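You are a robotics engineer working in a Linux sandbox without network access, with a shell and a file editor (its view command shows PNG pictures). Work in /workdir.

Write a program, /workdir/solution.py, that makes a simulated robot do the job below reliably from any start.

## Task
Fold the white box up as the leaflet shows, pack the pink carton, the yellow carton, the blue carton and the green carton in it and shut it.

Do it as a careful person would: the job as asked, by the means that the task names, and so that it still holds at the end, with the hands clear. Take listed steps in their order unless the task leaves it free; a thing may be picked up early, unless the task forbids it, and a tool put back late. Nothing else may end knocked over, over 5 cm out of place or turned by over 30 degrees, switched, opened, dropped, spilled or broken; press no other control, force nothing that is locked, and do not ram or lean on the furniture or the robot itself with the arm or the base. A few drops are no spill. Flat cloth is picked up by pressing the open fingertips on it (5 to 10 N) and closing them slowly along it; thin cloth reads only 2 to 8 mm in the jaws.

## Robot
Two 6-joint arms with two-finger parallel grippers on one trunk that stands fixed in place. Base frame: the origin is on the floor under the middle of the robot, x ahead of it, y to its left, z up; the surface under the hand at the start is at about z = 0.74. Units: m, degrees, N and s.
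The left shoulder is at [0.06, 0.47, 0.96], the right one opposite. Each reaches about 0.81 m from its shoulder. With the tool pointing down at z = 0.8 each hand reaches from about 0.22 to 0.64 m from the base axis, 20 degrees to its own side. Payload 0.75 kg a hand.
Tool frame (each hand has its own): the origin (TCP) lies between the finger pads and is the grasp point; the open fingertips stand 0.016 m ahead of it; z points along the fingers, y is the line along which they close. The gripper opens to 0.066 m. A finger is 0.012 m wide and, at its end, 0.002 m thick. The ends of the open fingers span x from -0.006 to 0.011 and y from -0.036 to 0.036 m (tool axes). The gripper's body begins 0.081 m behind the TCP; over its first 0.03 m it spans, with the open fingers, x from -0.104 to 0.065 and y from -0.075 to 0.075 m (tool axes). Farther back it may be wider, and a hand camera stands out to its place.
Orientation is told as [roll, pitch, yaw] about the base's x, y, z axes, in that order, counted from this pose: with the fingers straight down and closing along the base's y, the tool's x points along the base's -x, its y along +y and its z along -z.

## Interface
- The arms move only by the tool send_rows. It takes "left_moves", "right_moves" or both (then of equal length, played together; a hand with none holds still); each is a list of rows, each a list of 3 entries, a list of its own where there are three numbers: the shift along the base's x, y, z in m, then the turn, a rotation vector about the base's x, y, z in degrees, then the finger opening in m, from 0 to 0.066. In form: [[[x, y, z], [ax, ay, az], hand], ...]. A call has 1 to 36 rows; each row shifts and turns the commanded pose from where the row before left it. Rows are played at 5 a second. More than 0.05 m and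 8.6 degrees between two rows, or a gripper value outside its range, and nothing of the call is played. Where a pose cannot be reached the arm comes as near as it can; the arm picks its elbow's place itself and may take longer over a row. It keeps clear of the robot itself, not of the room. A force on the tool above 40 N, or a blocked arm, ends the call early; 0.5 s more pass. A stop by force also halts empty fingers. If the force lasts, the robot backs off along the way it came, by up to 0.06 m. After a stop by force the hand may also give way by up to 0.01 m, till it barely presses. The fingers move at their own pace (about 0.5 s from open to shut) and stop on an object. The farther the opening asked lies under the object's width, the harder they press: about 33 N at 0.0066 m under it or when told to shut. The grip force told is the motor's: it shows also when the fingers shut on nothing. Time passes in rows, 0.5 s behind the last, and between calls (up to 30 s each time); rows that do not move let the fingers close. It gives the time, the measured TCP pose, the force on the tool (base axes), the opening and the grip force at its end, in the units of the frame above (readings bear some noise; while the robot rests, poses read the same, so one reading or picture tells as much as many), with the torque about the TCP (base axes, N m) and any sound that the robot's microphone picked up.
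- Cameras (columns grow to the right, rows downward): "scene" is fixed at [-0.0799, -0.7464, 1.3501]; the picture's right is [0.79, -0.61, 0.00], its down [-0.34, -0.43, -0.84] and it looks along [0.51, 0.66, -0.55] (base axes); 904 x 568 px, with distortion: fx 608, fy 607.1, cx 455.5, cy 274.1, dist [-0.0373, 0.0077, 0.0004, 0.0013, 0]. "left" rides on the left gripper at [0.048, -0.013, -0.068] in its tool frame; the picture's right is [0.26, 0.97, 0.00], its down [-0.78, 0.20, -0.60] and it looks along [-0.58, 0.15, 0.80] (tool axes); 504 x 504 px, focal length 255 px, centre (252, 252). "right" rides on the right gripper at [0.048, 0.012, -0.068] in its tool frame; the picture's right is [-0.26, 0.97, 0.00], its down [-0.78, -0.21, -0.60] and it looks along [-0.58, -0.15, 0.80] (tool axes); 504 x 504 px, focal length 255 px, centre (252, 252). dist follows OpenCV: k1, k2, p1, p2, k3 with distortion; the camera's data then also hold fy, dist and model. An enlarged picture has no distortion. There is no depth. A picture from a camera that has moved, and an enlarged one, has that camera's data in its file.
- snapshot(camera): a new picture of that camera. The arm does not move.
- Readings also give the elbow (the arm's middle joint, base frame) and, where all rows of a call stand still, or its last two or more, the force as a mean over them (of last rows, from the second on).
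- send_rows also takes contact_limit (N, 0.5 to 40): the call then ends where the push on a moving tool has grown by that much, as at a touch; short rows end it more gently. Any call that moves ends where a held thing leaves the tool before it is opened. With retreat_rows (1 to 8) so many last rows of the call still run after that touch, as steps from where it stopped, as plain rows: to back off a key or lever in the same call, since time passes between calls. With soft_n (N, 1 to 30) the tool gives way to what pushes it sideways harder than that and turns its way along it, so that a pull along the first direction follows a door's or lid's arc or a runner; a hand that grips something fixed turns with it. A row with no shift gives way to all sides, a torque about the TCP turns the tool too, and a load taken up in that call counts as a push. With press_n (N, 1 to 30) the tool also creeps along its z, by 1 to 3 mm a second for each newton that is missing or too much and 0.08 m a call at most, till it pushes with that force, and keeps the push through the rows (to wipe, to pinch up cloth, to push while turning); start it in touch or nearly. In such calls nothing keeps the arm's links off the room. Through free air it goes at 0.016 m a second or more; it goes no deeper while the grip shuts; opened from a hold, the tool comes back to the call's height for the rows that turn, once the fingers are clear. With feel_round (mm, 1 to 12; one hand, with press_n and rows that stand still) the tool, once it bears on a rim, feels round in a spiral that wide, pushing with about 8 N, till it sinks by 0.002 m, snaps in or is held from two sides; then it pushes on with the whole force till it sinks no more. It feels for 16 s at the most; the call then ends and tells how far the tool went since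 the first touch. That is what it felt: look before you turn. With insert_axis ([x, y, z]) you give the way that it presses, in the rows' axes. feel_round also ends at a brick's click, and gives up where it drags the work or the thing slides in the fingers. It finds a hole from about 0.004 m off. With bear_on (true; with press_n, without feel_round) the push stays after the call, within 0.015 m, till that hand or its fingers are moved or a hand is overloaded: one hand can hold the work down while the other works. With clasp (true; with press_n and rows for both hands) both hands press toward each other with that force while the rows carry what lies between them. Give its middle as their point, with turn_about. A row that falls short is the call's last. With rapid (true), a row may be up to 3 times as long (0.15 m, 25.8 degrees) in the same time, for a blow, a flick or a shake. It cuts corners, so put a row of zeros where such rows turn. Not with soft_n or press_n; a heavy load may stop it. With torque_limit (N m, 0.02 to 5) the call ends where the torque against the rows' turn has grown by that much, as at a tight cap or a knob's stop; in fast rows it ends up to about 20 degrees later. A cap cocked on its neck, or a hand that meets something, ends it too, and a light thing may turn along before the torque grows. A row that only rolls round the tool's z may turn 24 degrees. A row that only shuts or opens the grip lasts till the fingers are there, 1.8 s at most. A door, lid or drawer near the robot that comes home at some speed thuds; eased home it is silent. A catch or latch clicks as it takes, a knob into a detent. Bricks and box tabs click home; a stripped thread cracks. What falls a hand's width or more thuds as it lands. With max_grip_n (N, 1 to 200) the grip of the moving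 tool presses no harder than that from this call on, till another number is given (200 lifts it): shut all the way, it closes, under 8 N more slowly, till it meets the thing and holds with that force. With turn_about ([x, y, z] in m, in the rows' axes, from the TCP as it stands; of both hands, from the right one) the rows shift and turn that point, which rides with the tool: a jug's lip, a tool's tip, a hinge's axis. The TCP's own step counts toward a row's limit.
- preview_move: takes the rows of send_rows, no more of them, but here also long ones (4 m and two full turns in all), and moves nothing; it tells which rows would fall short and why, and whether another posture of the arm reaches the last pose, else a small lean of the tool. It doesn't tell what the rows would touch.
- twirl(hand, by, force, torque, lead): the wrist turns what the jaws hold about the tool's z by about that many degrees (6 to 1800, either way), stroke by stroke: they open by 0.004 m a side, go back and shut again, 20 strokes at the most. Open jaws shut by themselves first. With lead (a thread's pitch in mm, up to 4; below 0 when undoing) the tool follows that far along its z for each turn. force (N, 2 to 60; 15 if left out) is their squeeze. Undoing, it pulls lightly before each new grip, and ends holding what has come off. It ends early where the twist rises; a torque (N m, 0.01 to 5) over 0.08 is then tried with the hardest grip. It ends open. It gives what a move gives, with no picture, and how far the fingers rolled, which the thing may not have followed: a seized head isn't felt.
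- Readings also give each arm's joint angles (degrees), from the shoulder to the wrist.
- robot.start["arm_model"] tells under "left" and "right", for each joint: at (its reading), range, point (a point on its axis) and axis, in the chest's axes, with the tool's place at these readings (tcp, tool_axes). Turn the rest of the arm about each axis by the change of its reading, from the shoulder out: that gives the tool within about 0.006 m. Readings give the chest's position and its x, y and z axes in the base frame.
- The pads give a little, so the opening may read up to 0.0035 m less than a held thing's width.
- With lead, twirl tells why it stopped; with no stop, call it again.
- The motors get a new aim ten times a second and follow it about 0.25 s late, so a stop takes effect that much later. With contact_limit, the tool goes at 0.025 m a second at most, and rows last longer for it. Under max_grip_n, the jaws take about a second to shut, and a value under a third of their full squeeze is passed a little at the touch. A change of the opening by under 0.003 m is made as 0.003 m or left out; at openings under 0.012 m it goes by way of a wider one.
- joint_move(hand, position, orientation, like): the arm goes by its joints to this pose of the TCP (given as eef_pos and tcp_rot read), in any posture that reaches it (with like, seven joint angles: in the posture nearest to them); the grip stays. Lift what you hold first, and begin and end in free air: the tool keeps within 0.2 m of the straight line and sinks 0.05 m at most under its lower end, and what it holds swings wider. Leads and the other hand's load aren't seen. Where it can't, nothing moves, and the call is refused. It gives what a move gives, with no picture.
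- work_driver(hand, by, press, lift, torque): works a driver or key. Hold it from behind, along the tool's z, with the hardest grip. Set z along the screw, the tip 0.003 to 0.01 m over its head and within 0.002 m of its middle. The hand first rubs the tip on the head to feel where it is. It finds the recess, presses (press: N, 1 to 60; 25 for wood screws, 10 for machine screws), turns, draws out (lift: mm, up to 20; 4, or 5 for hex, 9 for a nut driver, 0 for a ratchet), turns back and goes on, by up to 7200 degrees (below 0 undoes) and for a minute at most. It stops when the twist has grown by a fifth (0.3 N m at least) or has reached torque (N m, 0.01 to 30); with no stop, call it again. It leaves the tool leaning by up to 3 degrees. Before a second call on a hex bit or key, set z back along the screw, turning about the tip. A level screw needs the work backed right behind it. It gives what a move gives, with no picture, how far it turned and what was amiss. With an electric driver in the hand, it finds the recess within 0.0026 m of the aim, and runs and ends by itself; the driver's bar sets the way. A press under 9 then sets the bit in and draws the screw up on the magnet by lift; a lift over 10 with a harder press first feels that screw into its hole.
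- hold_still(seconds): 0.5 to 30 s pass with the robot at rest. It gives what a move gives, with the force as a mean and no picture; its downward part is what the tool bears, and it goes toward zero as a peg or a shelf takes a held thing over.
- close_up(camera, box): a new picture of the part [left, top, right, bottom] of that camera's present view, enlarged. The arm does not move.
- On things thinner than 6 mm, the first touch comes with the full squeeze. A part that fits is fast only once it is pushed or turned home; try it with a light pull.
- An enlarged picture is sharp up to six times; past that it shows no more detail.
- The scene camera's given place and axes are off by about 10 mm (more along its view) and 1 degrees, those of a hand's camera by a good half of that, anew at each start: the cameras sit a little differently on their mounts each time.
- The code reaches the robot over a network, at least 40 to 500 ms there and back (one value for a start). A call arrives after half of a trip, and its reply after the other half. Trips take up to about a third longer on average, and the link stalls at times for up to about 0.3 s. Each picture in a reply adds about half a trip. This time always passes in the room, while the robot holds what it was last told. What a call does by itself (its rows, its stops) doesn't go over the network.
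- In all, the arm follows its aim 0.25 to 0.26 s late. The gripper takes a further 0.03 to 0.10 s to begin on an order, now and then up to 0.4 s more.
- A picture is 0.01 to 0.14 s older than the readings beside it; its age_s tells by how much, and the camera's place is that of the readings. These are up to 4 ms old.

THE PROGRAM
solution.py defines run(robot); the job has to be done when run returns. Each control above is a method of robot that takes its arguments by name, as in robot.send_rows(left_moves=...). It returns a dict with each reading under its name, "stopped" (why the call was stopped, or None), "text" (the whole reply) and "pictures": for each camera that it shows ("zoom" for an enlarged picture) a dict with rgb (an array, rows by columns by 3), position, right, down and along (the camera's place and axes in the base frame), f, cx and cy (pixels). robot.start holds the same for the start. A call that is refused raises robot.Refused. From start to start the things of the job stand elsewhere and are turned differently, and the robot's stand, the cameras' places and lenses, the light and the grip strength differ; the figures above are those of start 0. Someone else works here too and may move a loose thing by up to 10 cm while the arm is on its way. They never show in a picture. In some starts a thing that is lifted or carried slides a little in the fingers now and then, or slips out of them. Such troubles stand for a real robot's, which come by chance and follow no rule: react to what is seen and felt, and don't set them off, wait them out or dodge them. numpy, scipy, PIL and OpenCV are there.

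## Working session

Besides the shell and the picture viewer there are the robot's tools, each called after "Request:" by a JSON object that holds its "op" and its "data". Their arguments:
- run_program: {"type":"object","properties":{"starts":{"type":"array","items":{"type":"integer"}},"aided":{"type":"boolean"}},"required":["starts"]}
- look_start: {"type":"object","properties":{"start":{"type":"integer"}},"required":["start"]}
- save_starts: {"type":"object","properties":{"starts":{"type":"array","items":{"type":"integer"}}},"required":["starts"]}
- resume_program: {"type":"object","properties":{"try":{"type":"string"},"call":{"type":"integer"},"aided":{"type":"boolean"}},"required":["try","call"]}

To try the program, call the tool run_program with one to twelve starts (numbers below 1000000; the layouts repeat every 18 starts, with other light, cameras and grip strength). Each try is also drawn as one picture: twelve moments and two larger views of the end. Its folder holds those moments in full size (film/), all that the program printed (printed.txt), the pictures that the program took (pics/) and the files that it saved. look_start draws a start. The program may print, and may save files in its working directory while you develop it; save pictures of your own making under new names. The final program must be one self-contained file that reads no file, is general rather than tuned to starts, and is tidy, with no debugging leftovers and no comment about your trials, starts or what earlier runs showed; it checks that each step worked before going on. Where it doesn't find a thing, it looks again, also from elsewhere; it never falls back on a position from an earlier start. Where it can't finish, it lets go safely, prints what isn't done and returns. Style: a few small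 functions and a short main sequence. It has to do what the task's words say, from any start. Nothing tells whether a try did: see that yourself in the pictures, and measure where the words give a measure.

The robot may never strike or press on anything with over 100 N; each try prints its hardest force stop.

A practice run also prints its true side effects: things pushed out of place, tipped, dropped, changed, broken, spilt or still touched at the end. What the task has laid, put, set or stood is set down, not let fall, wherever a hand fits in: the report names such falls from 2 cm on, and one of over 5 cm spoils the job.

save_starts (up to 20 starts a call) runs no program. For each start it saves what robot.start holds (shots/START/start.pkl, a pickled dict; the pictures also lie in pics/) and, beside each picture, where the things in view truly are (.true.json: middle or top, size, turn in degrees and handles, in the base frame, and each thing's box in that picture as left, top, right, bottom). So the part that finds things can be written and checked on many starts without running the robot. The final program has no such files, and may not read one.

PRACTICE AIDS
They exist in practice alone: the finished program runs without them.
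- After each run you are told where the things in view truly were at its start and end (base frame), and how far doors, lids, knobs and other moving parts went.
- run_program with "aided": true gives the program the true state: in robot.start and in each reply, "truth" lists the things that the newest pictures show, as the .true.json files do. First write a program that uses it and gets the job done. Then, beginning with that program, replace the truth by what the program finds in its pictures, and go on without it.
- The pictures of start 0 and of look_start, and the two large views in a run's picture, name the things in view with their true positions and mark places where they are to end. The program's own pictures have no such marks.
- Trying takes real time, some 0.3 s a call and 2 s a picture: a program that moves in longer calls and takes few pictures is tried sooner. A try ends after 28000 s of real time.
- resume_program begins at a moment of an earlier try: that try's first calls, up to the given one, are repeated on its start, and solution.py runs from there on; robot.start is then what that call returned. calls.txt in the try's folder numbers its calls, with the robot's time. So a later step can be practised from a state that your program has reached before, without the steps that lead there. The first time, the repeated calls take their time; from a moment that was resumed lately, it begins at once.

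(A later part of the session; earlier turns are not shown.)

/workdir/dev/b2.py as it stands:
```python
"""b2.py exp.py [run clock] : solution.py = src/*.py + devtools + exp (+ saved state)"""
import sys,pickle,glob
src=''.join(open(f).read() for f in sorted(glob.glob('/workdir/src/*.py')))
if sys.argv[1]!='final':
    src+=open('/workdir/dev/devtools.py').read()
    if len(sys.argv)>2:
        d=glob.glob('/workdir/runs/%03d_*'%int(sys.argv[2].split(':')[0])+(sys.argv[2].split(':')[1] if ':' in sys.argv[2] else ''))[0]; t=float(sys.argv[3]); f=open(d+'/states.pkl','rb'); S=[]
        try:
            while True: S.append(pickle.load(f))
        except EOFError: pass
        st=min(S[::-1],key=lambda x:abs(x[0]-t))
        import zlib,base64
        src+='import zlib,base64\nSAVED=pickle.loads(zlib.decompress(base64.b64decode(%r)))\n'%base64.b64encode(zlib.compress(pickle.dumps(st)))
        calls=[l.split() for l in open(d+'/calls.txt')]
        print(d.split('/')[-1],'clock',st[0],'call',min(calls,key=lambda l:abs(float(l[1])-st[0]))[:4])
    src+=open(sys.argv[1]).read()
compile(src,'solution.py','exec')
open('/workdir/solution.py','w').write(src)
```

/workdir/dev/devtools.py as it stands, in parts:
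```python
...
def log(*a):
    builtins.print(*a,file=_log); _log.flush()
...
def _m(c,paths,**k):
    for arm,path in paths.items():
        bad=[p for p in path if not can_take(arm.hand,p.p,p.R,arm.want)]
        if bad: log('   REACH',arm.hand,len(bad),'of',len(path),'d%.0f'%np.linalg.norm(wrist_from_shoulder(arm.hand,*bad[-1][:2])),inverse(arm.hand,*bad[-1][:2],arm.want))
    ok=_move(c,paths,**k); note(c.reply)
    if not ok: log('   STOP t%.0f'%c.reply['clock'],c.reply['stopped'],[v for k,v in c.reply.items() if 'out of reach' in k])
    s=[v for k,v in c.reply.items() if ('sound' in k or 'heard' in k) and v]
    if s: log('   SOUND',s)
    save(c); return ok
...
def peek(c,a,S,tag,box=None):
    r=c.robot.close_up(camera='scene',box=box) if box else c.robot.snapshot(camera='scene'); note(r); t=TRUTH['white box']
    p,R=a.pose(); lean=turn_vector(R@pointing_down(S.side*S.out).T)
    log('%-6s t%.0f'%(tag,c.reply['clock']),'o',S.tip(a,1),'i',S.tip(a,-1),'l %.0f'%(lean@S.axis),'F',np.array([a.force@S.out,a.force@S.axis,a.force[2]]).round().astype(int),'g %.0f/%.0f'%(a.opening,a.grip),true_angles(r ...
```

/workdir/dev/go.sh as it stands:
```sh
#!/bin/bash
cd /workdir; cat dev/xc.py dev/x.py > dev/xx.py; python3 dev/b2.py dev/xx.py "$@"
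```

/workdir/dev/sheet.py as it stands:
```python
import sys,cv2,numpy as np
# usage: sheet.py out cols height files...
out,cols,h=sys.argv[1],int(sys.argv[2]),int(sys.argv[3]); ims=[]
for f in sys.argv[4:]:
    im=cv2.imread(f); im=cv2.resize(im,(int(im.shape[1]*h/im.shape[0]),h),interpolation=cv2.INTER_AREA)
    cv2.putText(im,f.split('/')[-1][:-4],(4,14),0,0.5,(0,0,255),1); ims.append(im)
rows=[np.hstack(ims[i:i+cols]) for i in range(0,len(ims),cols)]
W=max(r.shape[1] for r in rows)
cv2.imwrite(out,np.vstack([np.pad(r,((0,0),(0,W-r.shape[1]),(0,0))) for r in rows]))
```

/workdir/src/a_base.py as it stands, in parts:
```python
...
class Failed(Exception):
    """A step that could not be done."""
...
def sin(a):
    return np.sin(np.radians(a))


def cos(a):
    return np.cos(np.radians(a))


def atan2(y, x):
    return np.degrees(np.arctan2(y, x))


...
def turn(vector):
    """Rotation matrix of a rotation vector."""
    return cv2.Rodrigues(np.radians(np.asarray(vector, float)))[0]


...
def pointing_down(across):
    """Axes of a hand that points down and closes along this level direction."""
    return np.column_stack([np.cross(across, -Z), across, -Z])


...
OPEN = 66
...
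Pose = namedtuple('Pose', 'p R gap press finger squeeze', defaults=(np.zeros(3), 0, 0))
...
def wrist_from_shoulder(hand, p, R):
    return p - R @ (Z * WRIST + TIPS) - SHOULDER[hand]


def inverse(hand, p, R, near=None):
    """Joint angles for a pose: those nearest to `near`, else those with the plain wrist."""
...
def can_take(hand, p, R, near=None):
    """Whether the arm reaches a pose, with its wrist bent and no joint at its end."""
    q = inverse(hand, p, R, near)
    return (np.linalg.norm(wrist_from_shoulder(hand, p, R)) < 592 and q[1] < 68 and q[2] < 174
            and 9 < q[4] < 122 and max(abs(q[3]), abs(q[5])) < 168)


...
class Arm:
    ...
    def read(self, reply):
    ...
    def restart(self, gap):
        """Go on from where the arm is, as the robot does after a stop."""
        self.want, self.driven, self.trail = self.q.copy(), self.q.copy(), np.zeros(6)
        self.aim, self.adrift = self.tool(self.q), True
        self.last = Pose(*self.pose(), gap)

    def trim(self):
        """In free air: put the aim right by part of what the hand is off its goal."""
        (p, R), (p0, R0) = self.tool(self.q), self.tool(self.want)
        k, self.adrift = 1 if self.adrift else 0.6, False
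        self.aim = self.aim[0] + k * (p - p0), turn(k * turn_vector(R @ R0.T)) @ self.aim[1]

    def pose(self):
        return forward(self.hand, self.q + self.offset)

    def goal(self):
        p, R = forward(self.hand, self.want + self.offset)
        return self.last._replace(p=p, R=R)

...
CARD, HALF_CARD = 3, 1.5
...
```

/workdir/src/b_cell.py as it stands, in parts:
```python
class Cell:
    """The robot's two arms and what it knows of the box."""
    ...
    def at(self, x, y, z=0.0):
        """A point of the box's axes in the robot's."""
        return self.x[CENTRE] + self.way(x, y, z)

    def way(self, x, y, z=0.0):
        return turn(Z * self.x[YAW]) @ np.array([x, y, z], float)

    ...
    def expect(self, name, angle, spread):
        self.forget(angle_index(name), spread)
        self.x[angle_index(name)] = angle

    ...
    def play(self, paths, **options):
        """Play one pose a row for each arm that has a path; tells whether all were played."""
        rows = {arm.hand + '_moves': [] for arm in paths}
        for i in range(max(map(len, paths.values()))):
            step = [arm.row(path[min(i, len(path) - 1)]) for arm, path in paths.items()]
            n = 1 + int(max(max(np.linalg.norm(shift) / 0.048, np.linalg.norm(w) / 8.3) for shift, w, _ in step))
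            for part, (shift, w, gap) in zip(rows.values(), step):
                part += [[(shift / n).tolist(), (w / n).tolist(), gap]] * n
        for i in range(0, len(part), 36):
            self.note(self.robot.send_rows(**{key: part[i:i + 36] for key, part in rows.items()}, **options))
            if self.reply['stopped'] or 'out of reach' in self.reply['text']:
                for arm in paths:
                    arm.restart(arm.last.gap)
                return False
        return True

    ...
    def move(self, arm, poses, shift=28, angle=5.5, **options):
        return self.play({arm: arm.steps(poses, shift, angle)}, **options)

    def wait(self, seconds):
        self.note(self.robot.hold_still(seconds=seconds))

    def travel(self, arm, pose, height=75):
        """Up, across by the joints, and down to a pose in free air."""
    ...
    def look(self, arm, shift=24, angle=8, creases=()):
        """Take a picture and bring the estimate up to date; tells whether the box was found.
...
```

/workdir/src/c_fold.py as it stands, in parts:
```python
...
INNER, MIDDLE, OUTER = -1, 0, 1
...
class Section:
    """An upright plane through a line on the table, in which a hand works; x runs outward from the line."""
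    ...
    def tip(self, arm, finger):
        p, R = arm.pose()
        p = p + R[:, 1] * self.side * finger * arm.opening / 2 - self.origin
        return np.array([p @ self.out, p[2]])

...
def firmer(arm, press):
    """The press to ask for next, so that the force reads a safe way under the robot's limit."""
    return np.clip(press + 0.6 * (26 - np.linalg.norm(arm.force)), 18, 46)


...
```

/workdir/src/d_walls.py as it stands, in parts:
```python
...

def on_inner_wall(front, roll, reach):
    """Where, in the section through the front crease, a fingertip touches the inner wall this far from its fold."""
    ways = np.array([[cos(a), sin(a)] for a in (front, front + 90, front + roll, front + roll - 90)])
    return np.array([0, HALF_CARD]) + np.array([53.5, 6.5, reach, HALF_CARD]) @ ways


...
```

```bash
cd /workdir
python3 - <<'E'
s=open('src/d_walls.py').read()
s=s[:s.index('def on_inner_wall')]+'''def on_front_wall(angle, height):
    """A point of the front wall's outer face, in the section through its crease."""
    return np.array([height * cos(angle) + HALF_CARD * sin(angle), height * sin(angle) + HALF_CARD * (1 - cos(angle))])


def on_rolled_wall(angle):
    """The point near the inner wall's edge where a fingertip rolls it in, at this angle from upright."""
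    return np.array([-2 - 41 * sin(angle), 57 + 41 * cos(angle)])


def leaning_back(cell, lean):
    """Axes of a hand that leans over the lid, its fingers side by side along the front wall."""
    return turn(cell.way(-lean, 0)) @ pointing_down(cell.way(-1, 0))


def pin_base(cell, arm):
    R = leaning_back(cell, 25)
    cell.travel(arm, Pose(cell.at(0, 25, 15), R, 40), height=95)
    cell.move(arm, [Pose(cell.at(0, 25, CARD + 2), R, 40, -Z * press) for press in (2, 28)])


def raise_front_wall(cell, section):
    """Lift the front wall by the inner wall, till the outer fingertip fits under it and can push it upright."""
    arm, inner = section.arm, cell.angle('inner wall')

    def holding(front, gap, reach=38):
        slope = front + 5 + min(inner, 85 - front)
        place = 60 * np.array([cos(front), sin(front)]) + reach * np.array([cos(slope), sin(slope)])
        return section.pose(MIDDLE, *place + (0, HALF_CARD), 90 - slope, gap)

    if cell.angle('front wall') < 20:
        cell.travel(arm, holding(0, 40, 70), height=85)
        cell.move(arm, [holding(0, 40)], shift=15)
        cell.move(arm, [holding(0, 0)], max_grip_n=12)
        cell.move(arm, [holding(front, 0) for front in (12, 24, 38, 52)], shift=7)
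        cell.wait(0.5)
        cell.move(arm, [holding(front, 0) for front in (40, 28)], shift=7)
        cell.move(arm, [holding(28, OPEN)] * 2 + [section.pose(OUTER, 72, 25, 20, OPEN)], shift=15, max_grip_n=200)
    cell.move(arm, [section.pose(OUTER, 62, 14, 33, OPEN)], shift=15)
    cell.move(arm, [section.pose(OUTER, *on_front_wall(front, 44), 33 + front / 7, OPEN, pull=3)
                    for front in (20, 35, 50, 65, 87)], shift=7)


def roll_inner_wall(cell, section):
    """Push the inner wall down into the box with the inner fingertip, while the outer backs the front wall."""
    arm = section.arm

    def go(angle, press):
        inner = on_rolled_wall(angle)
        across = np.array([2.5, min(44, inner[1])]) - inner
        cell.move(arm, [section.pose(INNER, *inner, atan2(-across[1], across[0]), np.linalg.norm(across), press)],
                  shift=5, angle=4)
        x, z = section.tip(arm, INNER) - (-2, 57)
        peek(cell, arm, section, '%d/%d' % (angle, press))
        return atan2(-x, z)

    for angle in (58, 78, 98):
        angle = go(angle, 0)
    press = 8
    for _ in range(20):
        before, angle = angle, go(min(angle + 12, 168), press * (sin(angle) + 0.4 * (angle > 130)))
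        if arm.opening < 16:
            return
        press = min(24, press + 4 * (angle < before + 6))
    raise Failed('the inner wall does not roll in')


def press_tabs_home(cell, section):
    """Bear on the wall top with the right hand while the left squeezes the tabs into their slots."""
    left, right, R = cell.left, cell.right, turn(cell.way(0, -8)) @ leaning_back(cell, 14)
    y = -77 - (section.tip(left, OUTER)[0] - HALF_CARD)
    cell.move(right, [Pose(cell.at(0, 25, 20), right.goal().R, 0), Pose(cell.at(-20, 25, 85), right.goal().R, 0),
                      Pose(cell.at(-80, 0, 85), R, 0), Pose(cell.at(-80, y, 72), R, 0)])
    right.trim()
    press = 14
    cell.move(right, [Pose(cell.at(-80, y, z), R, 0) for z in (72, 61)], shift=5)
    for gap in (None, None, 13, 11, 9, 6, 0, 0):
        cell.move(right, [Pose(cell.at(-80, y, 57), R, 0, -Z * press)] * 2)
        press = firmer(right, press)
        if gap is not None:
            cell.move(left, [left.goal()._replace(gap=gap, press=-Z * 4)] * 2)
        peek(cell, left, section, 'g%s' % gap); log('   right', section.tip(right, MIDDLE), right.force, press)
'''
open('src/d_walls.py','w').write(s)
E
cat > dev/x.py <<'E'
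def run(robot):
    c=Cell(robot); a=c.right; l=c.left; B=[250,150,700,430]
    pin_base(c,a)
    S=Section(c,l,(52,-81.5),(0,-1),-1)
    c.travel(l,S.pose(MIDDLE,90,105,0,OPEN),height=85); c.look(l,12,3)
    S=Section(c,l,(52,-81.5),(0,-1),-1)
    raise_front_wall(c,S); peek(c,l,S,'f87',B)
    roll_inner_wall(c,S)
    press_tabs_home(c,S); peek(c,l,S,'home',B)
    c.move(l,[l.goal()._replace(gap=30,press=np.zeros(3))]*3); peek(c,l,S,'open')
    c.move(a,[a.goal()._replace(p=a.goal().p+Z*40,press=np.zeros(3))]); peek(c,l,S,'rup')
    c.move(l,[S.pose(MIDDLE,-4,100,0,40)]); peek(c,l,S,'up',B)
E
dev/go.sh 51 599
```

```text
051_start15 clock 598.9 call ['340', '598.9', 's', 'send_rows']
```

Request:
{"op": "resume_program", "data": {"try": "051_start15", "call": 341, "aided": true}}

```text
start 15: the program ran to its end; ended at 682 s after 69 calls; force stops 1, the hardest at 40 N; side effects: none; picture: runs/054_start15/film.png
truly, at the start (base frame, m): white box middle [0.394, -0.181, 0.741], turned -177.0 degrees; pink carton middle [0.581, 0.222, 0.76], turned 115.0 degrees; white box inside top [0.394, -0.183, 0.743], turned -177.0 degrees; yellow carton middle [0.499, 0.244, 0.76], turned 105.0 degrees; blue carton middle [0.454, 0.173, 0.76], turned 108.0 degrees; green carton middle [0.372, 0.195, 0.76], turned 118.0 degrees; order board middle [0.486, 0.212, 0.744], turned 111.0 degrees; white box inner wall middle [0.385, -0.014, 0.741], turned to -0.0 degrees (shut 90.0, open 0.0); white box right front ear middle [0.266, -0.08, 0.741], turned to -0.0 degrees (shut 90.0, open 0.0); white box wall top middle [0.387, -0.043, 0.741], turned to -0.0 degrees (shut 90.0, open 0.0); white box front wall middle [0.388, -0.073, 0.741], turned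 to -0.0 degrees (shut 90.0, open 0.0); white box right side middle [0.271, -0.187, 0.741], turned to 0.0 degrees (shut 90.0, open 0.0); white box right back ear middle [0.277, -0.294, 0.741], turned to 0.0 degrees (shut 90.0, open 0.0); white box left front ear middle [0.511, -0.067, 0.741], turned to -0.0 degrees (shut 90.0, open 0.0); white box back wall middle [0.399, -0.289, 0.741], turned to -0.0 degrees (shut 90.0, open 0.0); white box left side middle [0.517, -0.175, 0.741], turned to 0.0 degrees (shut 90.0, open 0.0)
truly, at the end (base frame, m): white box middle [0.31, -0.131, 0.742], turned -170.0 degrees; pink carton middle [0.581, 0.222, 0.76], turned 115.0 degrees; white box inside top [0.311, -0.132, 0.743], turned -170.0 degrees; white box inner wall middle [0.289, -0.008, 0.81], turned to 44.1 degrees (shut 90.0, open 0.0); white box right front ear middle [0.216, -0.06, 0.777], turned to 75.3 degrees (shut 90.0, open 0.0); white box left front ear middle [0.369, -0.036, 0.773], turned to 79.7 degrees (shut 90.0, open 0.0); white box wall top middle [0.29, -0.011, 0.782], turned to -0.7 degrees (shut 90.0, open 0.0); white box front wall middle [0.293, -0.032, 0.76], turned to 45.3 degrees (shut 90.0, open 0.0); white box left side middle [0.411, -0.113, 0.768], turned to 78.6 degrees (shut 90.0, open 0.0); white box right side middle [0.205, -0.149, 0.766], turned to 67.0 degrees (shut 90.0, open 0.0); white box left back ear middle [0.399, -0.205, 0.773], turned to 68.3 degrees (shut 90.0, open 0.0); white box right back ear middle [0.245, -0.231, 0.777], turned to 70.8 degrees (shut 90.0, open 0.0); white box back wall middle [0.329, -0.237, 0.742], turned to 0.0 degrees (shut 90.0, open 0.0); order board middle [0.486, 0.212, 0.744], turned 111.0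 degrees; box leaflet middle [0.667, -0.198, 0.873], turned -82.0 degrees; white box left lid wing middle [0.458, -0.323, 0.742], turned to 0.4 degrees (shut 90.0, open 0.0)
truly, parts that move: white box inner wall turns from 90 (shut) to 0 (open) degrees: -0 at the start, -0 to 66.2 on the way, 44.1 at the end; white box right front ear turns from 90 (shut) to 0 (open) degrees: -0 at the start, -0 to 102.3 on the way, 75.3 at the end; white box wall top turns from 90 (shut) to 0 (open) degrees: -0 at the start, -6 to 2.1 on the way, -0.7 at the end; white box front wall turns from 90 (shut) to 0 (open) degrees: -0 at the start, -0 to 88 on the way, 45.3 at the end; white box right side turns from 90 (shut) to 0 (open) degrees: 0 at the start, 0 to 80.4 on the way, 67 at the end; white box right back ear turns from 90 (shut) to 0 (open) degrees: 0 at the start, 0 to 71.7 on the way, 70.8 at the end; white box left front ear turns from 90 (shut) to 0 (open) degrees: -0 at the start, -0 to 89.1 on the way, 79.7 at the end; white box back wall turns from 90 (shut) to 0 (open) degrees: -0 at the start, -0.3 to 1.5 on the way, 0 at the end
```

```bash
cd /workdir; python3 dev/lg.py
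```

```text
054_start15
REACH left 11 of 42 d451 [-65.5 24.6 95. -0. 60.4 -245.1]
look1 l t614 ok 82/92 [292 -102 738 179] e [-1.2 2.7] -0 iw=62/60 lbe=69/69 lfe=82/82 ls=82/82 rbe=72/72 rfe=82/80 rs=81/80
REACH left 1 of 3 d383 [-62.2 29.8 112.9 -63.9 16.7 177.2]
REACH left 12 of 12 d398 [-63.3 30.6 109.1 -95.3 19. 205.3]
STOP t631 None ['row 3 (row 3: joint 6 at its end (1 is at the shoulder); short by 0.006 m and 2.0 degrees)']
f87 t631 o [46.9 16.6] i [-7.6 53.7] l 34 F [3 2 0] g 66/0 fw=28 iw=58 rfe=102 [294 -105 741] -180.0
REACH left 10 of 10 d406 [-63.9 31.1 107.2 -79.4 17.5 189.3]
STOP t634 stopped in row 10 (left hand): the held thing left the tool; the commanded pose is now the measured one []
58/0 t634 o [3.6 46.1] i [-36.9 79.5] l 40 F [3 1 2] g 53/4 fw=88 iw=29 lfe=89 ls=80 rfe=89 rs=78 wt=-6 [294 -105 741] -180.0
STOP t636 stopped in row 4 (left hand): the held thing left the tool; the commanded pose is now the measured one []
78/0 t636 o [0.4 52.8] i [-43.2 74.6] l 26 F [0 0 -1] g 49/2 fw=84 iw=42 rfe=88 wt=-2 [294 -110 742] -179.0
98/0 t638 o [-4.6 56.2] i [-48.7 64.8] l 11 F [4 1 0] g 45/0 fw=69 iw=49 lfe=85 rfe=84 [296 -128 742] -177.0
92/7 t640 o [-0.1 49.7] i [-46.5 61.7] l 15 F [-3 -1 -2] g 48/0 fw=48 lfe=82 rfe=81 [297 -142 742] -176.0
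95/11 t641 o [0.1 48.6] i [-46.9 58.2] l 12 F [3 0 0] g 48/0 fw=45 [297 -144 742] -175.0
100/15 t642 o [6. 42.3] i [-38.6 47.5] l 7 F [3 0 0] g 45/0 fw=44 rfe=75 [297 -145 742] -175.0
116/15 t644 o [4.9 38.6] i [-36.1 38.7] l 0 F [1 1 1] g 41/1 fw=40 iw=50 rs=80 [295 -143 742] -175.0
STOP t645 stopped in row 2 (left hand): the held thing left the tool; the commanded pose is now the measured one []
130/14 t645 o [-0.8 36.9] i [-37.9 37.5] l 1 F [-1 0 0] g 37/0 fw=48 iw=53 rfe=77 rs=77 wt=2 [295 -143 742] -175.0
130/17 t647 o [5.5 30.4] i [-30.8 30.1] l -1 F [-1 0 1] g 36/0 iw=54 rs=73 [292 -138 742] -177.0
145/22 t649 o [4.1 22.5] i [-22.8 22.5] l -0 F [0 -1 0] g 27/0 fw=52 rfe=73 rs=70 [292 -134 742] -179.0
STOP t651 stopped in row 2 (left hand): the held thing left the tool; the commanded pose is now the measured one []
160/18 t651 o [-3.3 21.3] i [-13. 21.5] l 1 F [-3 -1 3] g 10/9 fw=71 iw=36 lfe=86 ls=78 rfe=83 rs=65 wt=-1 [296 -119 742] -179.0
gNone t657 o [2.8 20.3] i [-16.7 20.5] l 1 F [-3 1 0] g 20/8 fw=63 iw=55 lfe=82 rfe=78 rs=68 wt=1 [295 -123 742] -177.0
right [-12.5 63.8] [5.8 1.9 6.6] 24.206337051687413
STOP t658 stopped in row 2 (right hand): the force on the tool passed its limit at 40 N (the readings are from after the stop); the commanded pose is now the measured one []
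gNone t658 o [-3.3 21.1] i [-13. 21.3] l 1 F [-2 -1 1] g 10/8 fw=78 iw=31 lfe=86 ls=76 rfe=84 rs=66 wt=-1 [296 -116 741] -178.0
right [-17.5 53.5] [0.1 0.2 0.1] 39.65936766712042
STOP t661 stopped in row 2 (left hand): the held thing left the tool; the commanded pose is now the measured one []
g13 t661 o [-2. 22.5] i [-15.7 22.8] l 1 F [-1 0 0] g 14/2 fw=71 iw=37 ls=80 rfe=81 [298 -119 743] -176.0
right [-20.5 41.2] [0.1 -0.8 1.1] 46.0
STOP t663 stopped in row 2 (left hand): the held thing left the tool; the commanded pose is now the measured one []
g11 t663 o [-3. 24.4] i [-17.3 24.8] l 2 F [0 1 0] g 14/2 bw=1 fw=70 iw=40 lfe=85 [300 -121 744] -176.0
right [-21.7 40.4] [0.2 -0.1 0.1] 46.0
g9 t666 o [-3.9 25.2] i [-16.8 25.6] l 2 F [1 -1 0] g 13/2 fw=71 iw=37 ls=79 [300 -120 745] -176.0
right [-22.1 39.9] [-0.3 0.7 -0.4] 46.0
g6 t668 o [-8.1 26.4] i [-14.7 26.6] l 2 F [-2 -2 1] g 7/12 fw=80 iw=27 lfe=87 rfe=84 rs=64 wt=-3 [300 -115 745] -176.0
right [-22.2 39.9] [0.3 0.1 -0.4] 46.0
g0 t675 o [-9. 28.4] i [-15.5 28.7] l 2 F [-2 -1 -2] g 7/12 [300 -116 746] -176.0
right [-22.2 39.9] [0.1 0.5 -0.2] 46.0
g0 t677 o [-9.1 29.] i [-15.7 29.3] l 2 F [-2 -1 -2] g 7/12 [300 -116 747] -176.0
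right [-22.2 39.9] [-0.5 1.7 0.6] 46.0
home t677 o [-9.1 29.] i [-15.7 29.3] l 2 F [-2 -1 -2] g 7/12 [300 -116 747] -176.0
open t679 o [0.9 30.] i [-28.6 31.1] l 2 F [-2 -1 -2] g 30/0 fw=56 iw=43 lfe=80 rfe=81 rs=67 wt=-1 [304 -127 746] -174.0
rup t680 o [0.7 30.4] i [-28.8 31.5] l 2 F [-2 0 0] g 30/0 fw=52 rfe=76 [311 -129 745] -170.0
up t682 o [7.7 113.5] i [-32.5 114.5] l 1 F [-2 -1 -2] g 40/0 fw=45 [310 -131 742] -170.0
```

```bash
cd /workdir
sed -i 's/turn(cell.way(0, -8)) @ leaning_back/turn(cell.way(0, 6)) @ leaning_back/; s/cell.at(-20, 25, 85)/cell.at(20, 25, 85)/; s/cell.at(-80,/cell.at(80,/g' src/d_walls.py
sed -i 's/(52,-81.5),(0,-1),-1/(-52,-81.5),(0,-1),1/g' dev/x.py
python3 - <<'E'
import re
s=open('/workdir/dev/devtools.py').read()
s=s.replace("""        bad=[p for p in path if not can_take(arm.hand,p.p,p.R,arm.want)]
        if bad: log('   REACH',arm.hand,len(bad),'of',len(path),'d%.0f'%np.linalg.norm(wrist_from_shoulder(arm.hand,*bad[-1][:2])),inverse(arm.hand,*bad[-1][:2],arm.want))
""","""        bad,q=[],arm.want
        for p in path:
            q=inverse(arm.hand,p.p,p.R,q)
            if not can_take(arm.hand,p.p,p.R,q): bad.append((p,q))
        if bad: log('   REACH',arm.hand,len(bad),'of',len(path),'d%.0f'%np.linalg.norm(wrist_from_shoulder(arm.hand,*bad[-1][0][:2])),bad[-1][1])
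""").replace("c.reply['stopped'],[v","(c.reply['stopped'] or '')[:75],[v")
open('/workdir/dev/devtools.py','w').write(s)
E
dev/go.sh 51 599
```

```text
051_start15 clock 598.9 call ['340', '598.9', 's', 'send_rows']
```

Request:
{"op": "resume_program", "data": {"try": "051_start15", "call": 341, "aided": true}}

```text
start 15: the program ran to its end; ended at 672 s after 70 calls; force stops 0; side effects: none; picture: runs/055_start15/film.png
truly, at the start (base frame, m): white box middle [0.394, -0.181, 0.741], turned -177.0 degrees; pink carton middle [0.581, 0.222, 0.76], turned 115.0 degrees; white box inside top [0.394, -0.183, 0.743], turned -177.0 degrees; yellow carton middle [0.499, 0.244, 0.76], turned 105.0 degrees; blue carton middle [0.454, 0.173, 0.76], turned 108.0 degrees; green carton middle [0.372, 0.195, 0.76], turned 118.0 degrees; order board middle [0.486, 0.212, 0.744], turned 111.0 degrees; white box inner wall middle [0.385, -0.014, 0.741], turned to -0.0 degrees (shut 90.0, open 0.0); white box right front ear middle [0.266, -0.08, 0.741], turned to -0.0 degrees (shut 90.0, open 0.0); white box wall top middle [0.387, -0.043, 0.741], turned to -0.0 degrees (shut 90.0, open 0.0); white box front wall middle [0.388, -0.073, 0.741], turned to -0.0 degrees (shut 90.0, open 0.0); white box right side middle [0.271, -0.187, 0.741], turned to 0.0 degrees (shut 90.0, open 0.0); white box right back ear middle [0.277, -0.294, 0.741], turned to 0.0 degrees (shut 90.0, open 0.0); white box left front ear middle [0.511, -0.067, 0.741], turned to -0.0 degrees (shut 90.0, open 0.0); white box back wall middle [0.399, -0.289, 0.741], turned to -0.0 degrees (shut 90.0, open 0.0); white box left side middle [0.517, -0.175, 0.741], turned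 to 0.0 degrees (shut 90.0, open 0.0)
truly, at the end (base frame, m): white box middle [0.3, -0.111, 0.742], turned -178.0 degrees; pink carton middle [0.581, 0.222, 0.76], turned 115.0 degrees; white box inside top [0.3, -0.113, 0.743], turned -178.0 degrees; yellow carton middle [0.499, 0.244, 0.76], turned 105.0 degrees; blue carton middle [0.454, 0.173, 0.76], turned 108.0 degrees; green carton middle [0.372, 0.195, 0.76], turned 118.0 degrees; white box inner wall middle [0.297, -0.021, 0.8], turned to 73.8 degrees (shut 90.0, open 0.0); white box right front ear middle [0.226, -0.031, 0.771], turned to 82.2 degrees (shut 90.0, open 0.0); white box left front ear middle [0.368, -0.026, 0.771], turned to 82.0 degrees (shut 90.0, open 0.0); white box wall top middle [0.296, 0.004, 0.787], turned to 33.0 degrees (shut 90.0, open 0.0); white box front wall middle [0.296, -0.013, 0.763], turned to 52.1 degrees (shut 90.0, open 0.0); white box right side middle [0.2, -0.114, 0.768], turned to 83.3 degrees (shut 90.0, open 0.0); white box left side middle [0.399, -0.108, 0.768], turned to 82.9 degrees (shut 90.0, open 0.0); white box left back ear middle [0.375, -0.197, 0.771], turned to 68.5 degrees (shut 90.0, open 0.0); white box right back ear middle [0.231, -0.201, 0.771], turned to 71.5 degrees (shut 90.0, open 0.0); white box back wall middle [0.303, -0.219, 0.742], turned to 0.0 degrees (shut 90.0, open 0.0)
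truly, parts that move: white box inner wall turns from 90 (shut) to 0 (open) degrees: -0 at the start, -0 to 138 on the way, 73.8 at the end; white box right front ear turns from 90 (shut) to 0 (open) degrees: -0 at the start, -0 to 105.8 on the way, 82.2 at the end; white box wall top turns from 90 (shut) to 0 (open) degrees: -0 at the start, -9.6 to 59.3 on the way, 33 at the end; white box front wall turns from 90 (shut) to 0 (open) degrees: -0 at the start, -0 to 90.5 on the way, 52.1 at the end; white box right side turns from 90 (shut) to 0 (open) degrees: 0 at the start, 0 to 89.8 on the way, 83.3 at the end; white box right back ear turns from 90 (shut) to 0 (open) degrees: 0 at the start, 0 to 71.7 on the way, 71.5 at the end; white box left front ear turns from 90 (shut) to 0 (open) degrees: -0 at the start, -0 to 96.6 on the way, 82 at the end; white box back wall turns from 90 (shut) to 0 (open) degrees: -0 at the start, -0.3 to 0.7 on the way, 0 at the end
```

```bash
cd /workdir; python3 dev/lg.py
```

```text
055_start15
look1 l t609 ok 63/74 [289 -99 738 179] e [-4.2 5.5] -1 iw=63/60 lbe=69/69 lfe=81/82 ls=81/82 rbe=72/72 rfe=82/? rs=80/80
f87 t628 o [6.7 41.8] i [-39.8 88.5] l 45 F [6 2 0] g 66/0 fw=84 iw=59 lfe=88 ls=80 rfe=88 rs=79 [294 -105 741] -180.0
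58/0 t629 o [9.5 41.7] i [-36. 81.5] l 41 F [14 6 8] g 60/23 fw=80 iw=81 lfe=87 rfe=87 wt=-10 [294 -105 741] -180.0
78/0 t631 o [12.6 40.1] i [-37. 63.] l 25 F [12 6 2] g 55/25 fw=73 iw=102 lfe=86 rfe=85 wt=-5 [294 -105 741] -180.0
98/0 t634 o [6.2 42.1] i [-46.5 50.7] l 9 F [5 2 0] g 53/27 fw=83 iw=104 lfe=90 rfe=99 rs=81 wt=-3 [294 -105 741] -180.0
110/7 t635 o [3.4 42.3] i [-49.6 43.4] l 1 F [-1 0 0] g 53/26 fw=87 iw=105 lfe=96 ls=82 rfe=106 rs=83 [294 -105 741] -179.0
117/7 t636 o [4.4 42.1] i [-48.6 42.8] l 1 F [-2 0 8] g 53/26 fw=86 iw=107 lfe=95 rfe=104 [294 -105 741] -179.0
118/11 t637 o [4.4 41.5] i [-48.2 42.3] l 1 F [-4 -1 14] g 53/26 [294 -105 741] -179.0
119/15 t638 o [5.3 41.1] i [-47.3 41.9] l 1 F [-5 -1 16] g 53/25 fw=85 iw=108 lfe=93 rfe=102 rs=84 [294 -105 741] -179.0
120/18 t639 o [5.8 40.9] i [-46.5 41.5] l 1 F [-2 0 16] g 52/24 iw=110 lfe=92 ls=83 rfe=101 [294 -105 741] -179.0
121/22 t641 o [6.2 32.7] i [-43.3 32.8] l 0 F [-7 -3 11] g 50/22 fw=84 iw=116 lfe=89 ls=85 rfe=89 rs=86 wt=1 [294 -104 741] -179.0
132/20 t643 o [5.8 16.2] i [-30.9 15.6] l -1 F [2 2 2] g 37/9 fw=90 iw=138 lfe=90 ls=89 rfe=90 rs=89 wt=9 [292 -102 741] -178.0
STOP t645 stopped in row 3 (left hand): the held thing left the tool; the commanded p []
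157/23 t645 o [6.2 8.6] i [-14.9 8.] l -1 F [1 1 1] g 21/2 iw=128 wt=36 [292 -101 741] -178.0
168/15 t646 o [6. 8.2] i [-9.2 8.] l -1 F [-4 -2 2] g 15/13 wt=43 [292 -101 741] -179.0
gNone t652 o [5.6 7.2] i [-8.4 7.1] l -0 F [-4 0 0] g 14/4 iw=124 wt=49 [293 -102 742] -178.0
right [1.1 56.8] [-0.1 1.6 0.7] 28.550428658927846
gNone t653 o [5.6 7.2] i [-8.4 7.1] l -0 F [-4 -2 0] g 14/5 [294 -102 742] -178.0
right [1. 56.3] [0.8 3. 9.7] 38.03955310791226
g13 t655 o [2.4 12.8] i [-11.6 12.7] l -0 F [-5 -2 -6] g 14/4 [291 -104 746] -180.0
right [0.8 56.8] [-2.3 -1.1 21.8] 43.975268343895834
g11 t658 o [0.8 14.5] i [-11.3 14.4] l -0 F [-1 0 -5] g 12/7 iw=123 wt=52 [291 -105 746] 180.0
right [0.4 56.8] [-0.2 -0.1 21.9] 46.0
g9 t660 o [-0.6 15.7] i [-10.7 15.6] l -0 F [0 1 -6] g 10/7 iw=122 wt=56 [290 -106 747] 179.0
right [0.4 56.9] [-1.6 -1.4 26.1] 46.0
g6 t662 o [-1.5 16.4] i [-10.1 16.4] l -0 F [0 1 -6] g 9/13 wt=59 [290 -107 748] 179.0
right [0.3 56.7] [-1. -0.8 26.1] 45.7625001973165
g0 t665 o [-2.1 17.2] i [-10.3 17.2] l -0 F [-2 0 -7] g 8/28 iw=120 [290 -107 749] 179.0
right [0.3 56.8] [-1.4 0.1 26.1] 45.42439491469272
g0 t667 o [-2.4 17.4] i [-10.6 17.4] l -0 F [-2 0 -6] g 8/28 [290 -107 749] 179.0
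right [0.3 56.9] [-1.3 0.8 24.1] 46.0
home t667 o [-2.4 17.4] i [-10.6 17.4] l -0 F [-2 0 -6] g 8/28 [290 -107 749] 179.0
open t668 o [3.9 26.3] i [-26.5 26.9] l 1 F [-5 -2 -2] g 30/0 iw=103 wt=42 [293 -105 742] -179.0
rup t670 o [4.8 26.8] i [-25.6 27.4] l 1 F [-4 -2 0] g 30/1 fw=88 ls=86 rs=86 [296 -106 741] -176.0
up t671 o [15.4 110.1] i [-24.4 111.] l 1 F [0 -1 -2] g 40/0 fw=52 iw=74 lfe=82 ls=83 rfe=82 rs=83 wt=33 [300 -111 742] -178.0
```

```bash
cd /workdir; python3 - <<'E'
s=open('src/d_walls.py').read()
s=s[:s.index('def press_tabs_home')]+'''def press_tabs_home(cell, section):
    """Bear on the wall top with the right hand while the left squeezes the tabs into their slots."""
    left, right, R = cell.left, cell.right, turn(cell.way(0, 6)) @ leaning_back(cell, 6)
    cell.move(right, [Pose(cell.at(0, 25, 20), right.goal().R, OPEN), Pose(cell.at(20, 25, 95), right.goal().R, OPEN),
                      Pose(cell.at(70, -10, 105), R, OPEN), Pose(cell.at(70, -85, 105), R, OPEN)])
    for name, angle in (('front wall', 90), ('wall top', 45), ('inner wall', 125), ('left side', 88),
                        ('right side', 88), ('left front ear', 90), ('right front ear', 90)):
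        cell.expect(name, angle, 3)
    cell.look(right, 12, 4)
    cell.move(right, [Pose(cell.at(80, -76, 72), R, 0)])
    right.trim()
    press = 14
    cell.move(right, [Pose(cell.at(80, -76, z), R, 0) for z in (72, 63)], shift=5)
    for gap in (None, None, 13, 11, 9, 6, 0, 0):
        cell.move(right, [Pose(cell.at(80, -76, 57), R, 0, -Z * press)] * 2)
        press = firmer(right, press)
        if gap is not None:
            cell.move(left, [left.goal()._replace(gap=gap)] * 2)
        peek(cell, left, section, 'g%s' % gap); log('   right', Section(cell,right,(0,-81.5),(0,-1)).tip(right, MIDDLE), right.force, press)
'''
open('src/d_walls.py','w').write(s)
E
cat > dev/x.py <<'E'
def run(robot):
    c=Cell(robot); a=c.right; l=c.left; B=[250,150,700,430]
    S=Section(c,l,(-52,-81.5),(0,-1),1)
    press_tabs_home(c,S); peek(c,l,S,'home',B)
    c.move(l,[l.goal()._replace(gap=30)]*3); peek(c,l,S,'open')
    c.move(a,[a.goal()._replace(p=a.goal().p+Z*40,press=np.zeros(3))]); peek(c,l,S,'rup')
    c.move(l,[S.pose(MIDDLE,-4,100,0,40)]); peek(c,l,S,'up',B)
E
dev/go.sh 55 646
```

```text
055_start15 clock 646.3 call ['379', '646.3', 's', 'send_rows']
```

Request:
{"op": "resume_program", "data": {"try": "055_start15", "call": 379, "aided": true}}

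```text
start 15: the program ran to its end; ended at 680 s after 34 calls; force stops 0; side effects: none; picture: runs/056_start15/film.png
truly, at the start (base frame, m): white box middle [0.394, -0.181, 0.741], turned -177.0 degrees; pink carton middle [0.581, 0.222, 0.76], turned 115.0 degrees; white box inside top [0.394, -0.183, 0.743], turned -177.0 degrees; yellow carton middle [0.499, 0.244, 0.76], turned 105.0 degrees; blue carton middle [0.454, 0.173, 0.76], turned 108.0 degrees; green carton middle [0.372, 0.195, 0.76], turned 118.0 degrees; order board middle [0.486, 0.212, 0.744], turned 111.0 degrees; white box inner wall middle [0.385, -0.014, 0.741], turned to -0.0 degrees (shut 90.0, open 0.0); white box right front ear middle [0.266, -0.08, 0.741], turned to -0.0 degrees (shut 90.0, open 0.0); white box wall top middle [0.387, -0.043, 0.741], turned to -0.0 degrees (shut 90.0, open 0.0); white box front wall middle [0.388, -0.073, 0.741], turned to -0.0 degrees (shut 90.0, open 0.0); white box right side middle [0.271, -0.187, 0.741], turned to 0.0 degrees (shut 90.0, open 0.0); white box right back ear middle [0.277, -0.294, 0.741], turned to 0.0 degrees (shut 90.0, open 0.0); white box left front ear middle [0.511, -0.067, 0.741], turned to -0.0 degrees (shut 90.0, open 0.0); white box back wall middle [0.399, -0.289, 0.741], turned to -0.0 degrees (shut 90.0, open 0.0); white box left side middle [0.517, -0.175, 0.741], turned to 0.0 degrees (shut 90.0, open 0.0)
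truly, at the end (base frame, m): white box middle [0.295, -0.115, 0.742], turned 179.0 degrees; pink carton middle [0.581, 0.222, 0.76], turned 115.0 degrees; white box inside top [0.295, -0.117, 0.743], turned 179.0 degrees; yellow carton middle [0.499, 0.244, 0.76], turned 105.0 degrees; blue carton middle [0.454, 0.173, 0.76], turned 108.0 degrees; green carton middle [0.372, 0.195, 0.76], turned 118.0 degrees; white box inner wall middle [0.297, -0.025, 0.799], turned to 73.8 degrees (shut 90.0, open 0.0); white box wall top middle [0.297, -0.001, 0.787], turned to 34.1 degrees (shut 90.0, open 0.0); white box left front ear middle [0.367, -0.034, 0.771], turned to 82.0 degrees (shut 90.0, open 0.0); white box right front ear middle [0.226, -0.032, 0.771], turned to 82.2 degrees (shut 90.0, open 0.0); white box front wall middle [0.297, -0.017, 0.763], turned to 52.1 degrees (shut 90.0, open 0.0); white box left side middle [0.395, -0.117, 0.768], turned to 82.9 degrees (shut 90.0, open 0.0); white box right side middle [0.196, -0.114, 0.768], turned to 83.3 degrees (shut 90.0, open 0.0); white box left back ear middle [0.367, -0.205, 0.771], turned to 68.5 degrees (shut 90.0, open 0.0); white box right back ear middle [0.222, -0.202, 0.771], turned to 71.4 degrees (shut 90.0, open 0.0); white box back wall middle [0.294, -0.224, 0.742], turned to -0.0 degrees (shut 90.0, open 0.0)
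truly, parts that move: white box inner wall turns from 90 (shut) to 0 (open) degrees: -0 at the start, -0 to 138 on the way, 73.8 at the end; white box right front ear turns from 90 (shut) to 0 (open) degrees: -0 at the start, -0 to 105.8 on the way, 82.2 at the end; white box wall top turns from 90 (shut) to 0 (open) degrees: -0 at the start, -9.6 to 60.5 on the way, 34.1 at the end; white box front wall turns from 90 (shut) to 0 (open) degrees: -0 at the start, -0 to 90.5 on the way, 52.1 at the end; white box right side turns from 90 (shut) to 0 (open) degrees: 0 at the start, 0 to 89.7 on the way, 83.3 at the end; white box right back ear turns from 90 (shut) to 0 (open) degrees: 0 at the start, 0 to 71.7 on the way, 71.4 at the end; white box left front ear turns from 90 (shut) to 0 (open) degrees: -0 at the start, -0 to 96.6 on the way, 82 at the end; white box back wall turns from 90 (shut) to 0 (open) degrees: -0 at the start, -1.4 to 0.1 on the way, -0 at the end
```

```bash
cd /workdir; python3 dev/lg.py; d=$(ls -d runs/* | tail -1); python3 dev/sheet.py pics/s.png 3 420 $d/look01.jpg $(ls $d/pics/*zoom.png)
```

```text
056_start15
STOP t650 ['row 11 (row 11: the arm would meet the other arm; short by 0.015 m and 0.0 degrees)']
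look1 r t650 ok 146/195 [289 -100 738 181] e [-2.4 0.8] 0 fw=90/90 iw=125/124 lbe=69/68 lfe=90/90 ls=88/90 rbe=74/72 rfe=90/90 rs=90/90 wt=45/48
gNone t654 o [6.4 7.3] i [-7.6 7.2] l -1 F [0 0 1] g 14/5 bw=-1 iw=123 wt=50 [293 -101 744] -179.0
right [-4.6 60.1] [-2.2 -3.1 19.9] 18.0
STOP t656 stopped in row 2 (left hand): the held thing left the tool; the commanded p []
gNone t656 o [5.2 7.3] i [-8.1 7.2] l -0 F [-1 -2 1] g 13/2 iw=119 wt=55 [292 -101 742] -180.0
right [-5.7 59.9] [-0.6 -2.3 3.2] 31.20826422864063
g13 t658 o [5.4 7.2] i [-8.3 7.1] l -0 F [-1 -1 0] g 14/2 [292 -101 742] -180.0
right [-6.1 59.9] [-0.6 1. 14.7] 37.491827141427514
STOP t661 stopped in row 2 (left hand): the held thing left the tool; the commanded p []
g11 t661 o [4.3 6.9] i [-6.6 6.8] l -0 F [-2 -1 2] g 11/2 ls=88 rs=88 wt=58 [292 -102 742] -180.0
right [-6.7 59.5] [-1.6 -1.6 1.2] 42.82165674362008
g9 t664 o [1.7 10.8] i [-8.4 10.8] l -0 F [0 0 -2] g 10/4 iw=120 [291 -104 744] 179.0
right [-6.9 59.9] [-1. -1.1 4.9] 46.0
g6 t666 o [-0.1 12.2] i [-8.7 12.2] l -0 F [0 0 -3] g 9/13 wt=59 [290 -105 745] 178.0
right [-6.9 59.9] [0. 1.2 7.4] 46.0
g0 t673 o [-1. 13.9] i [-9.6 14.] l 0 F [1 0 -3] g 9/13 iw=119 wt=60 [290 -105 747] 178.0
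right [-7. 59.9] [1. -0.1 7.] 46.0
g0 t675 o [-1.2 14.3] i [-9.8 14.3] l 0 F [0 1 -3] g 9/13 [290 -105 747] 178.0
right [-7. 60.] [0.1 -0.2 6.4] 46.0
home t675 o [-1.2 14.3] i [-9.8 14.3] l 0 F [0 1 -3] g 9/13 [290 -105 747] 178.0
open t677 o [8.3 15.3] i [-21.3 15.5] l 0 F [-2 0 -1] g 30/1 fw=89 iw=106 wt=52 [292 -104 742] -180.0
rup t678 o [7.9 15.7] i [-22.1 16.] l 1 F [-1 -1 -2] g 30/1 iw=105 wt=47 [293 -99 742] -179.0
up t680 o [9.9 112.3] i [-30.7 113.4] l 2 F [-1 0 -1] g 41/0 fw=52 iw=74 lfe=82 ls=83 rfe=82 rs=83 wt=34 [295 -115 742] 179.0
```

View /workdir/pics/s.png

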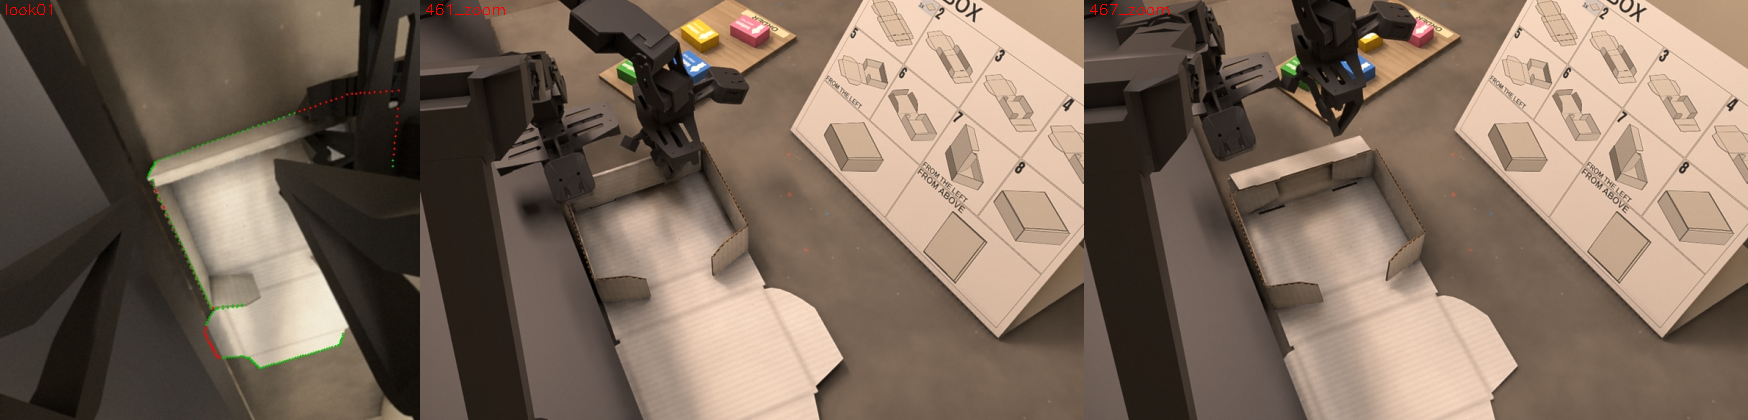

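```bash
cd /workdir
python3 - <<'E'
s=open('src/b_cell.py').read()
s=s.replace("""                for arm in paths:
                    arm.restart(arm.last.gap)
                return False
""","""                for arm in self.arms if self.reply['stopped'] else paths:
                    arm.restart(arm.last.gap)
                return False
""")
open('src/b_cell.py','w').write(s)
s=open('src/d_walls.py').read()
s=s.replace("Pose(cell.at(70, -10, 105), R, OPEN), Pose(cell.at(70, -85, 105), R, OPEN)","Pose(cell.at(70, -10, 105), R, OPEN), Pose(cell.at(88, -75, 105), R, OPEN)")
s=s[:s.index("    for gap in (None")]+'''    cell.move(left, [left.goal()._replace(gap=0)], max_grip_n=4)
    for grip in (4, 4, 8, 12, 18, 28, 28):
        cell.move(right, [Pose(cell.at(80, -76, 57), R, 0, -Z * press)] * 2)
        press = firmer(right, press)
        cell.move(left, [left.goal()._replace(gap=0)], max_grip_n=grip)
        peek(cell, left, section, 'g%s' % grip); log('   right', Section(cell,right,(0,-81.5),(0,-1)).tip(right, MIDDLE), right.force, press)
'''
open('src/d_walls.py','w').write(s)
E
dev/go.sh 55 646
```

```text
055_start15 clock 646.3 call ['379', '646.3', 's', 'send_rows']
```

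Request:
{"op": "resume_program", "data": {"try": "055_start15", "call": 379, "aided": true}}

```text
start 15: the program ran to its end; ended at 675 s after 34 calls; force stops 0; side effects: toy box front is still touched; toy box roll is still touched; toy box inner is still touched; picture: runs/057_start15/film.png
truly, at the start (base frame, m): white box middle [0.394, -0.181, 0.741], turned -177.0 degrees; pink carton middle [0.581, 0.222, 0.76], turned 115.0 degrees; white box inside top [0.394, -0.183, 0.743], turned -177.0 degrees; yellow carton middle [0.499, 0.244, 0.76], turned 105.0 degrees; blue carton middle [0.454, 0.173, 0.76], turned 108.0 degrees; green carton middle [0.372, 0.195, 0.76], turned 118.0 degrees; order board middle [0.486, 0.212, 0.744], turned 111.0 degrees; white box inner wall middle [0.385, -0.014, 0.741], turned to -0.0 degrees (shut 90.0, open 0.0); white box right front ear middle [0.266, -0.08, 0.741], turned to -0.0 degrees (shut 90.0, open 0.0); white box wall top middle [0.387, -0.043, 0.741], turned to -0.0 degrees (shut 90.0, open 0.0); white box front wall middle [0.388, -0.073, 0.741], turned to -0.0 degrees (shut 90.0, open 0.0); white box right side middle [0.271, -0.187, 0.741], turned to 0.0 degrees (shut 90.0, open 0.0); white box right back ear middle [0.277, -0.294, 0.741], turned to 0.0 degrees (shut 90.0, open 0.0); white box left front ear middle [0.511, -0.067, 0.741], turned to -0.0 degrees (shut 90.0, open 0.0); white box back wall middle [0.399, -0.289, 0.741], turned to -0.0 degrees (shut 90.0, open 0.0); white box left side middle [0.517, -0.175, 0.741], turned to 0.0 degrees (shut 90.0, open 0.0)
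truly, at the end (base frame, m): white box middle [0.312, -0.091, 0.813], turned 179.0 degrees; pink carton middle [0.581, 0.222, 0.76], turned 115.0 degrees; white box inside top [0.311, -0.093, 0.814], turned 179.0 degrees; yellow carton middle [0.499, 0.244, 0.76], turned 105.0 degrees; blue carton middle [0.454, 0.173, 0.76], turned 108.0 degrees; green carton middle [0.372, 0.195, 0.76], turned 118.0 degrees; white box inner wall middle [0.295, -0.031, 0.852], turned to 98.4 degrees (shut 90.0, open 0.0); white box front wall middle [0.299, -0.011, 0.843], turned to 87.0 degrees (shut 90.0, open 0.0); white box wall top middle [0.287, -0.014, 0.87], turned to 45.7 degrees (shut 90.0, open 0.0); white box left side middle [0.389, -0.094, 0.877], turned to 88.0 degrees (shut 90.0, open 0.0); white box right side middle [0.212, -0.092, 0.797], turned to 88.0 degrees (shut 90.0, open 0.0); white box left back ear middle [0.366, -0.183, 0.86], turned to 68.5 degrees (shut 90.0, open 0.0); white box right back ear middle [0.239, -0.18, 0.802], turned to 71.6 degrees (shut 90.0, open 0.0); white box back wall middle [0.314, -0.199, 0.805], turned to 0.9 degrees (shut 90.0, open 0.0); white box lid middle [0.315, -0.302, 0.8], turned to 1.2 degrees (shut 90.0, open 0.0); white box left lid wing middle [0.417, -0.307, 0.846], turned to 0.0 degrees (shut 90.0, open 0.0)
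truly, parts that move: white box inner wall turns from 90 (shut) to 0 (open) degrees: -0 at the start, -0 to 127.4 on the way, 98.4 at the end; white box right front ear turns from 90 (shut) to 0 (open) degrees: -0 at the start, -0 to 89.5 on the way, 89.3 at the end; white box wall top turns from 90 (shut) to 0 (open) degrees: -0 at the start, -0 to 69.9 on the way, 45.7 at the end; white box front wall turns from 90 (shut) to 0 (open) degrees: -0 at the start, -0 to 90.5 on the way, 87 at the end; white box right side turns from 90 (shut) to 0 (open) degrees: 0 at the start, 0 to 89.8 on the way, 88 at the end; white box right back ear turns from 90 (shut) to 0 (open) degrees: 0 at the start, 0 to 71.7 on the way, 71.6 at the end; white box left front ear turns from 90 (shut) to 0 (open) degrees: -0 at the start, -0 to 89.9 on the way, 89.3 at the end; white box back wall turns from 90 (shut) to 0 (open) degrees: -0 at the start, -1.3 to 0.9 on the way, 0.9 at the end
```

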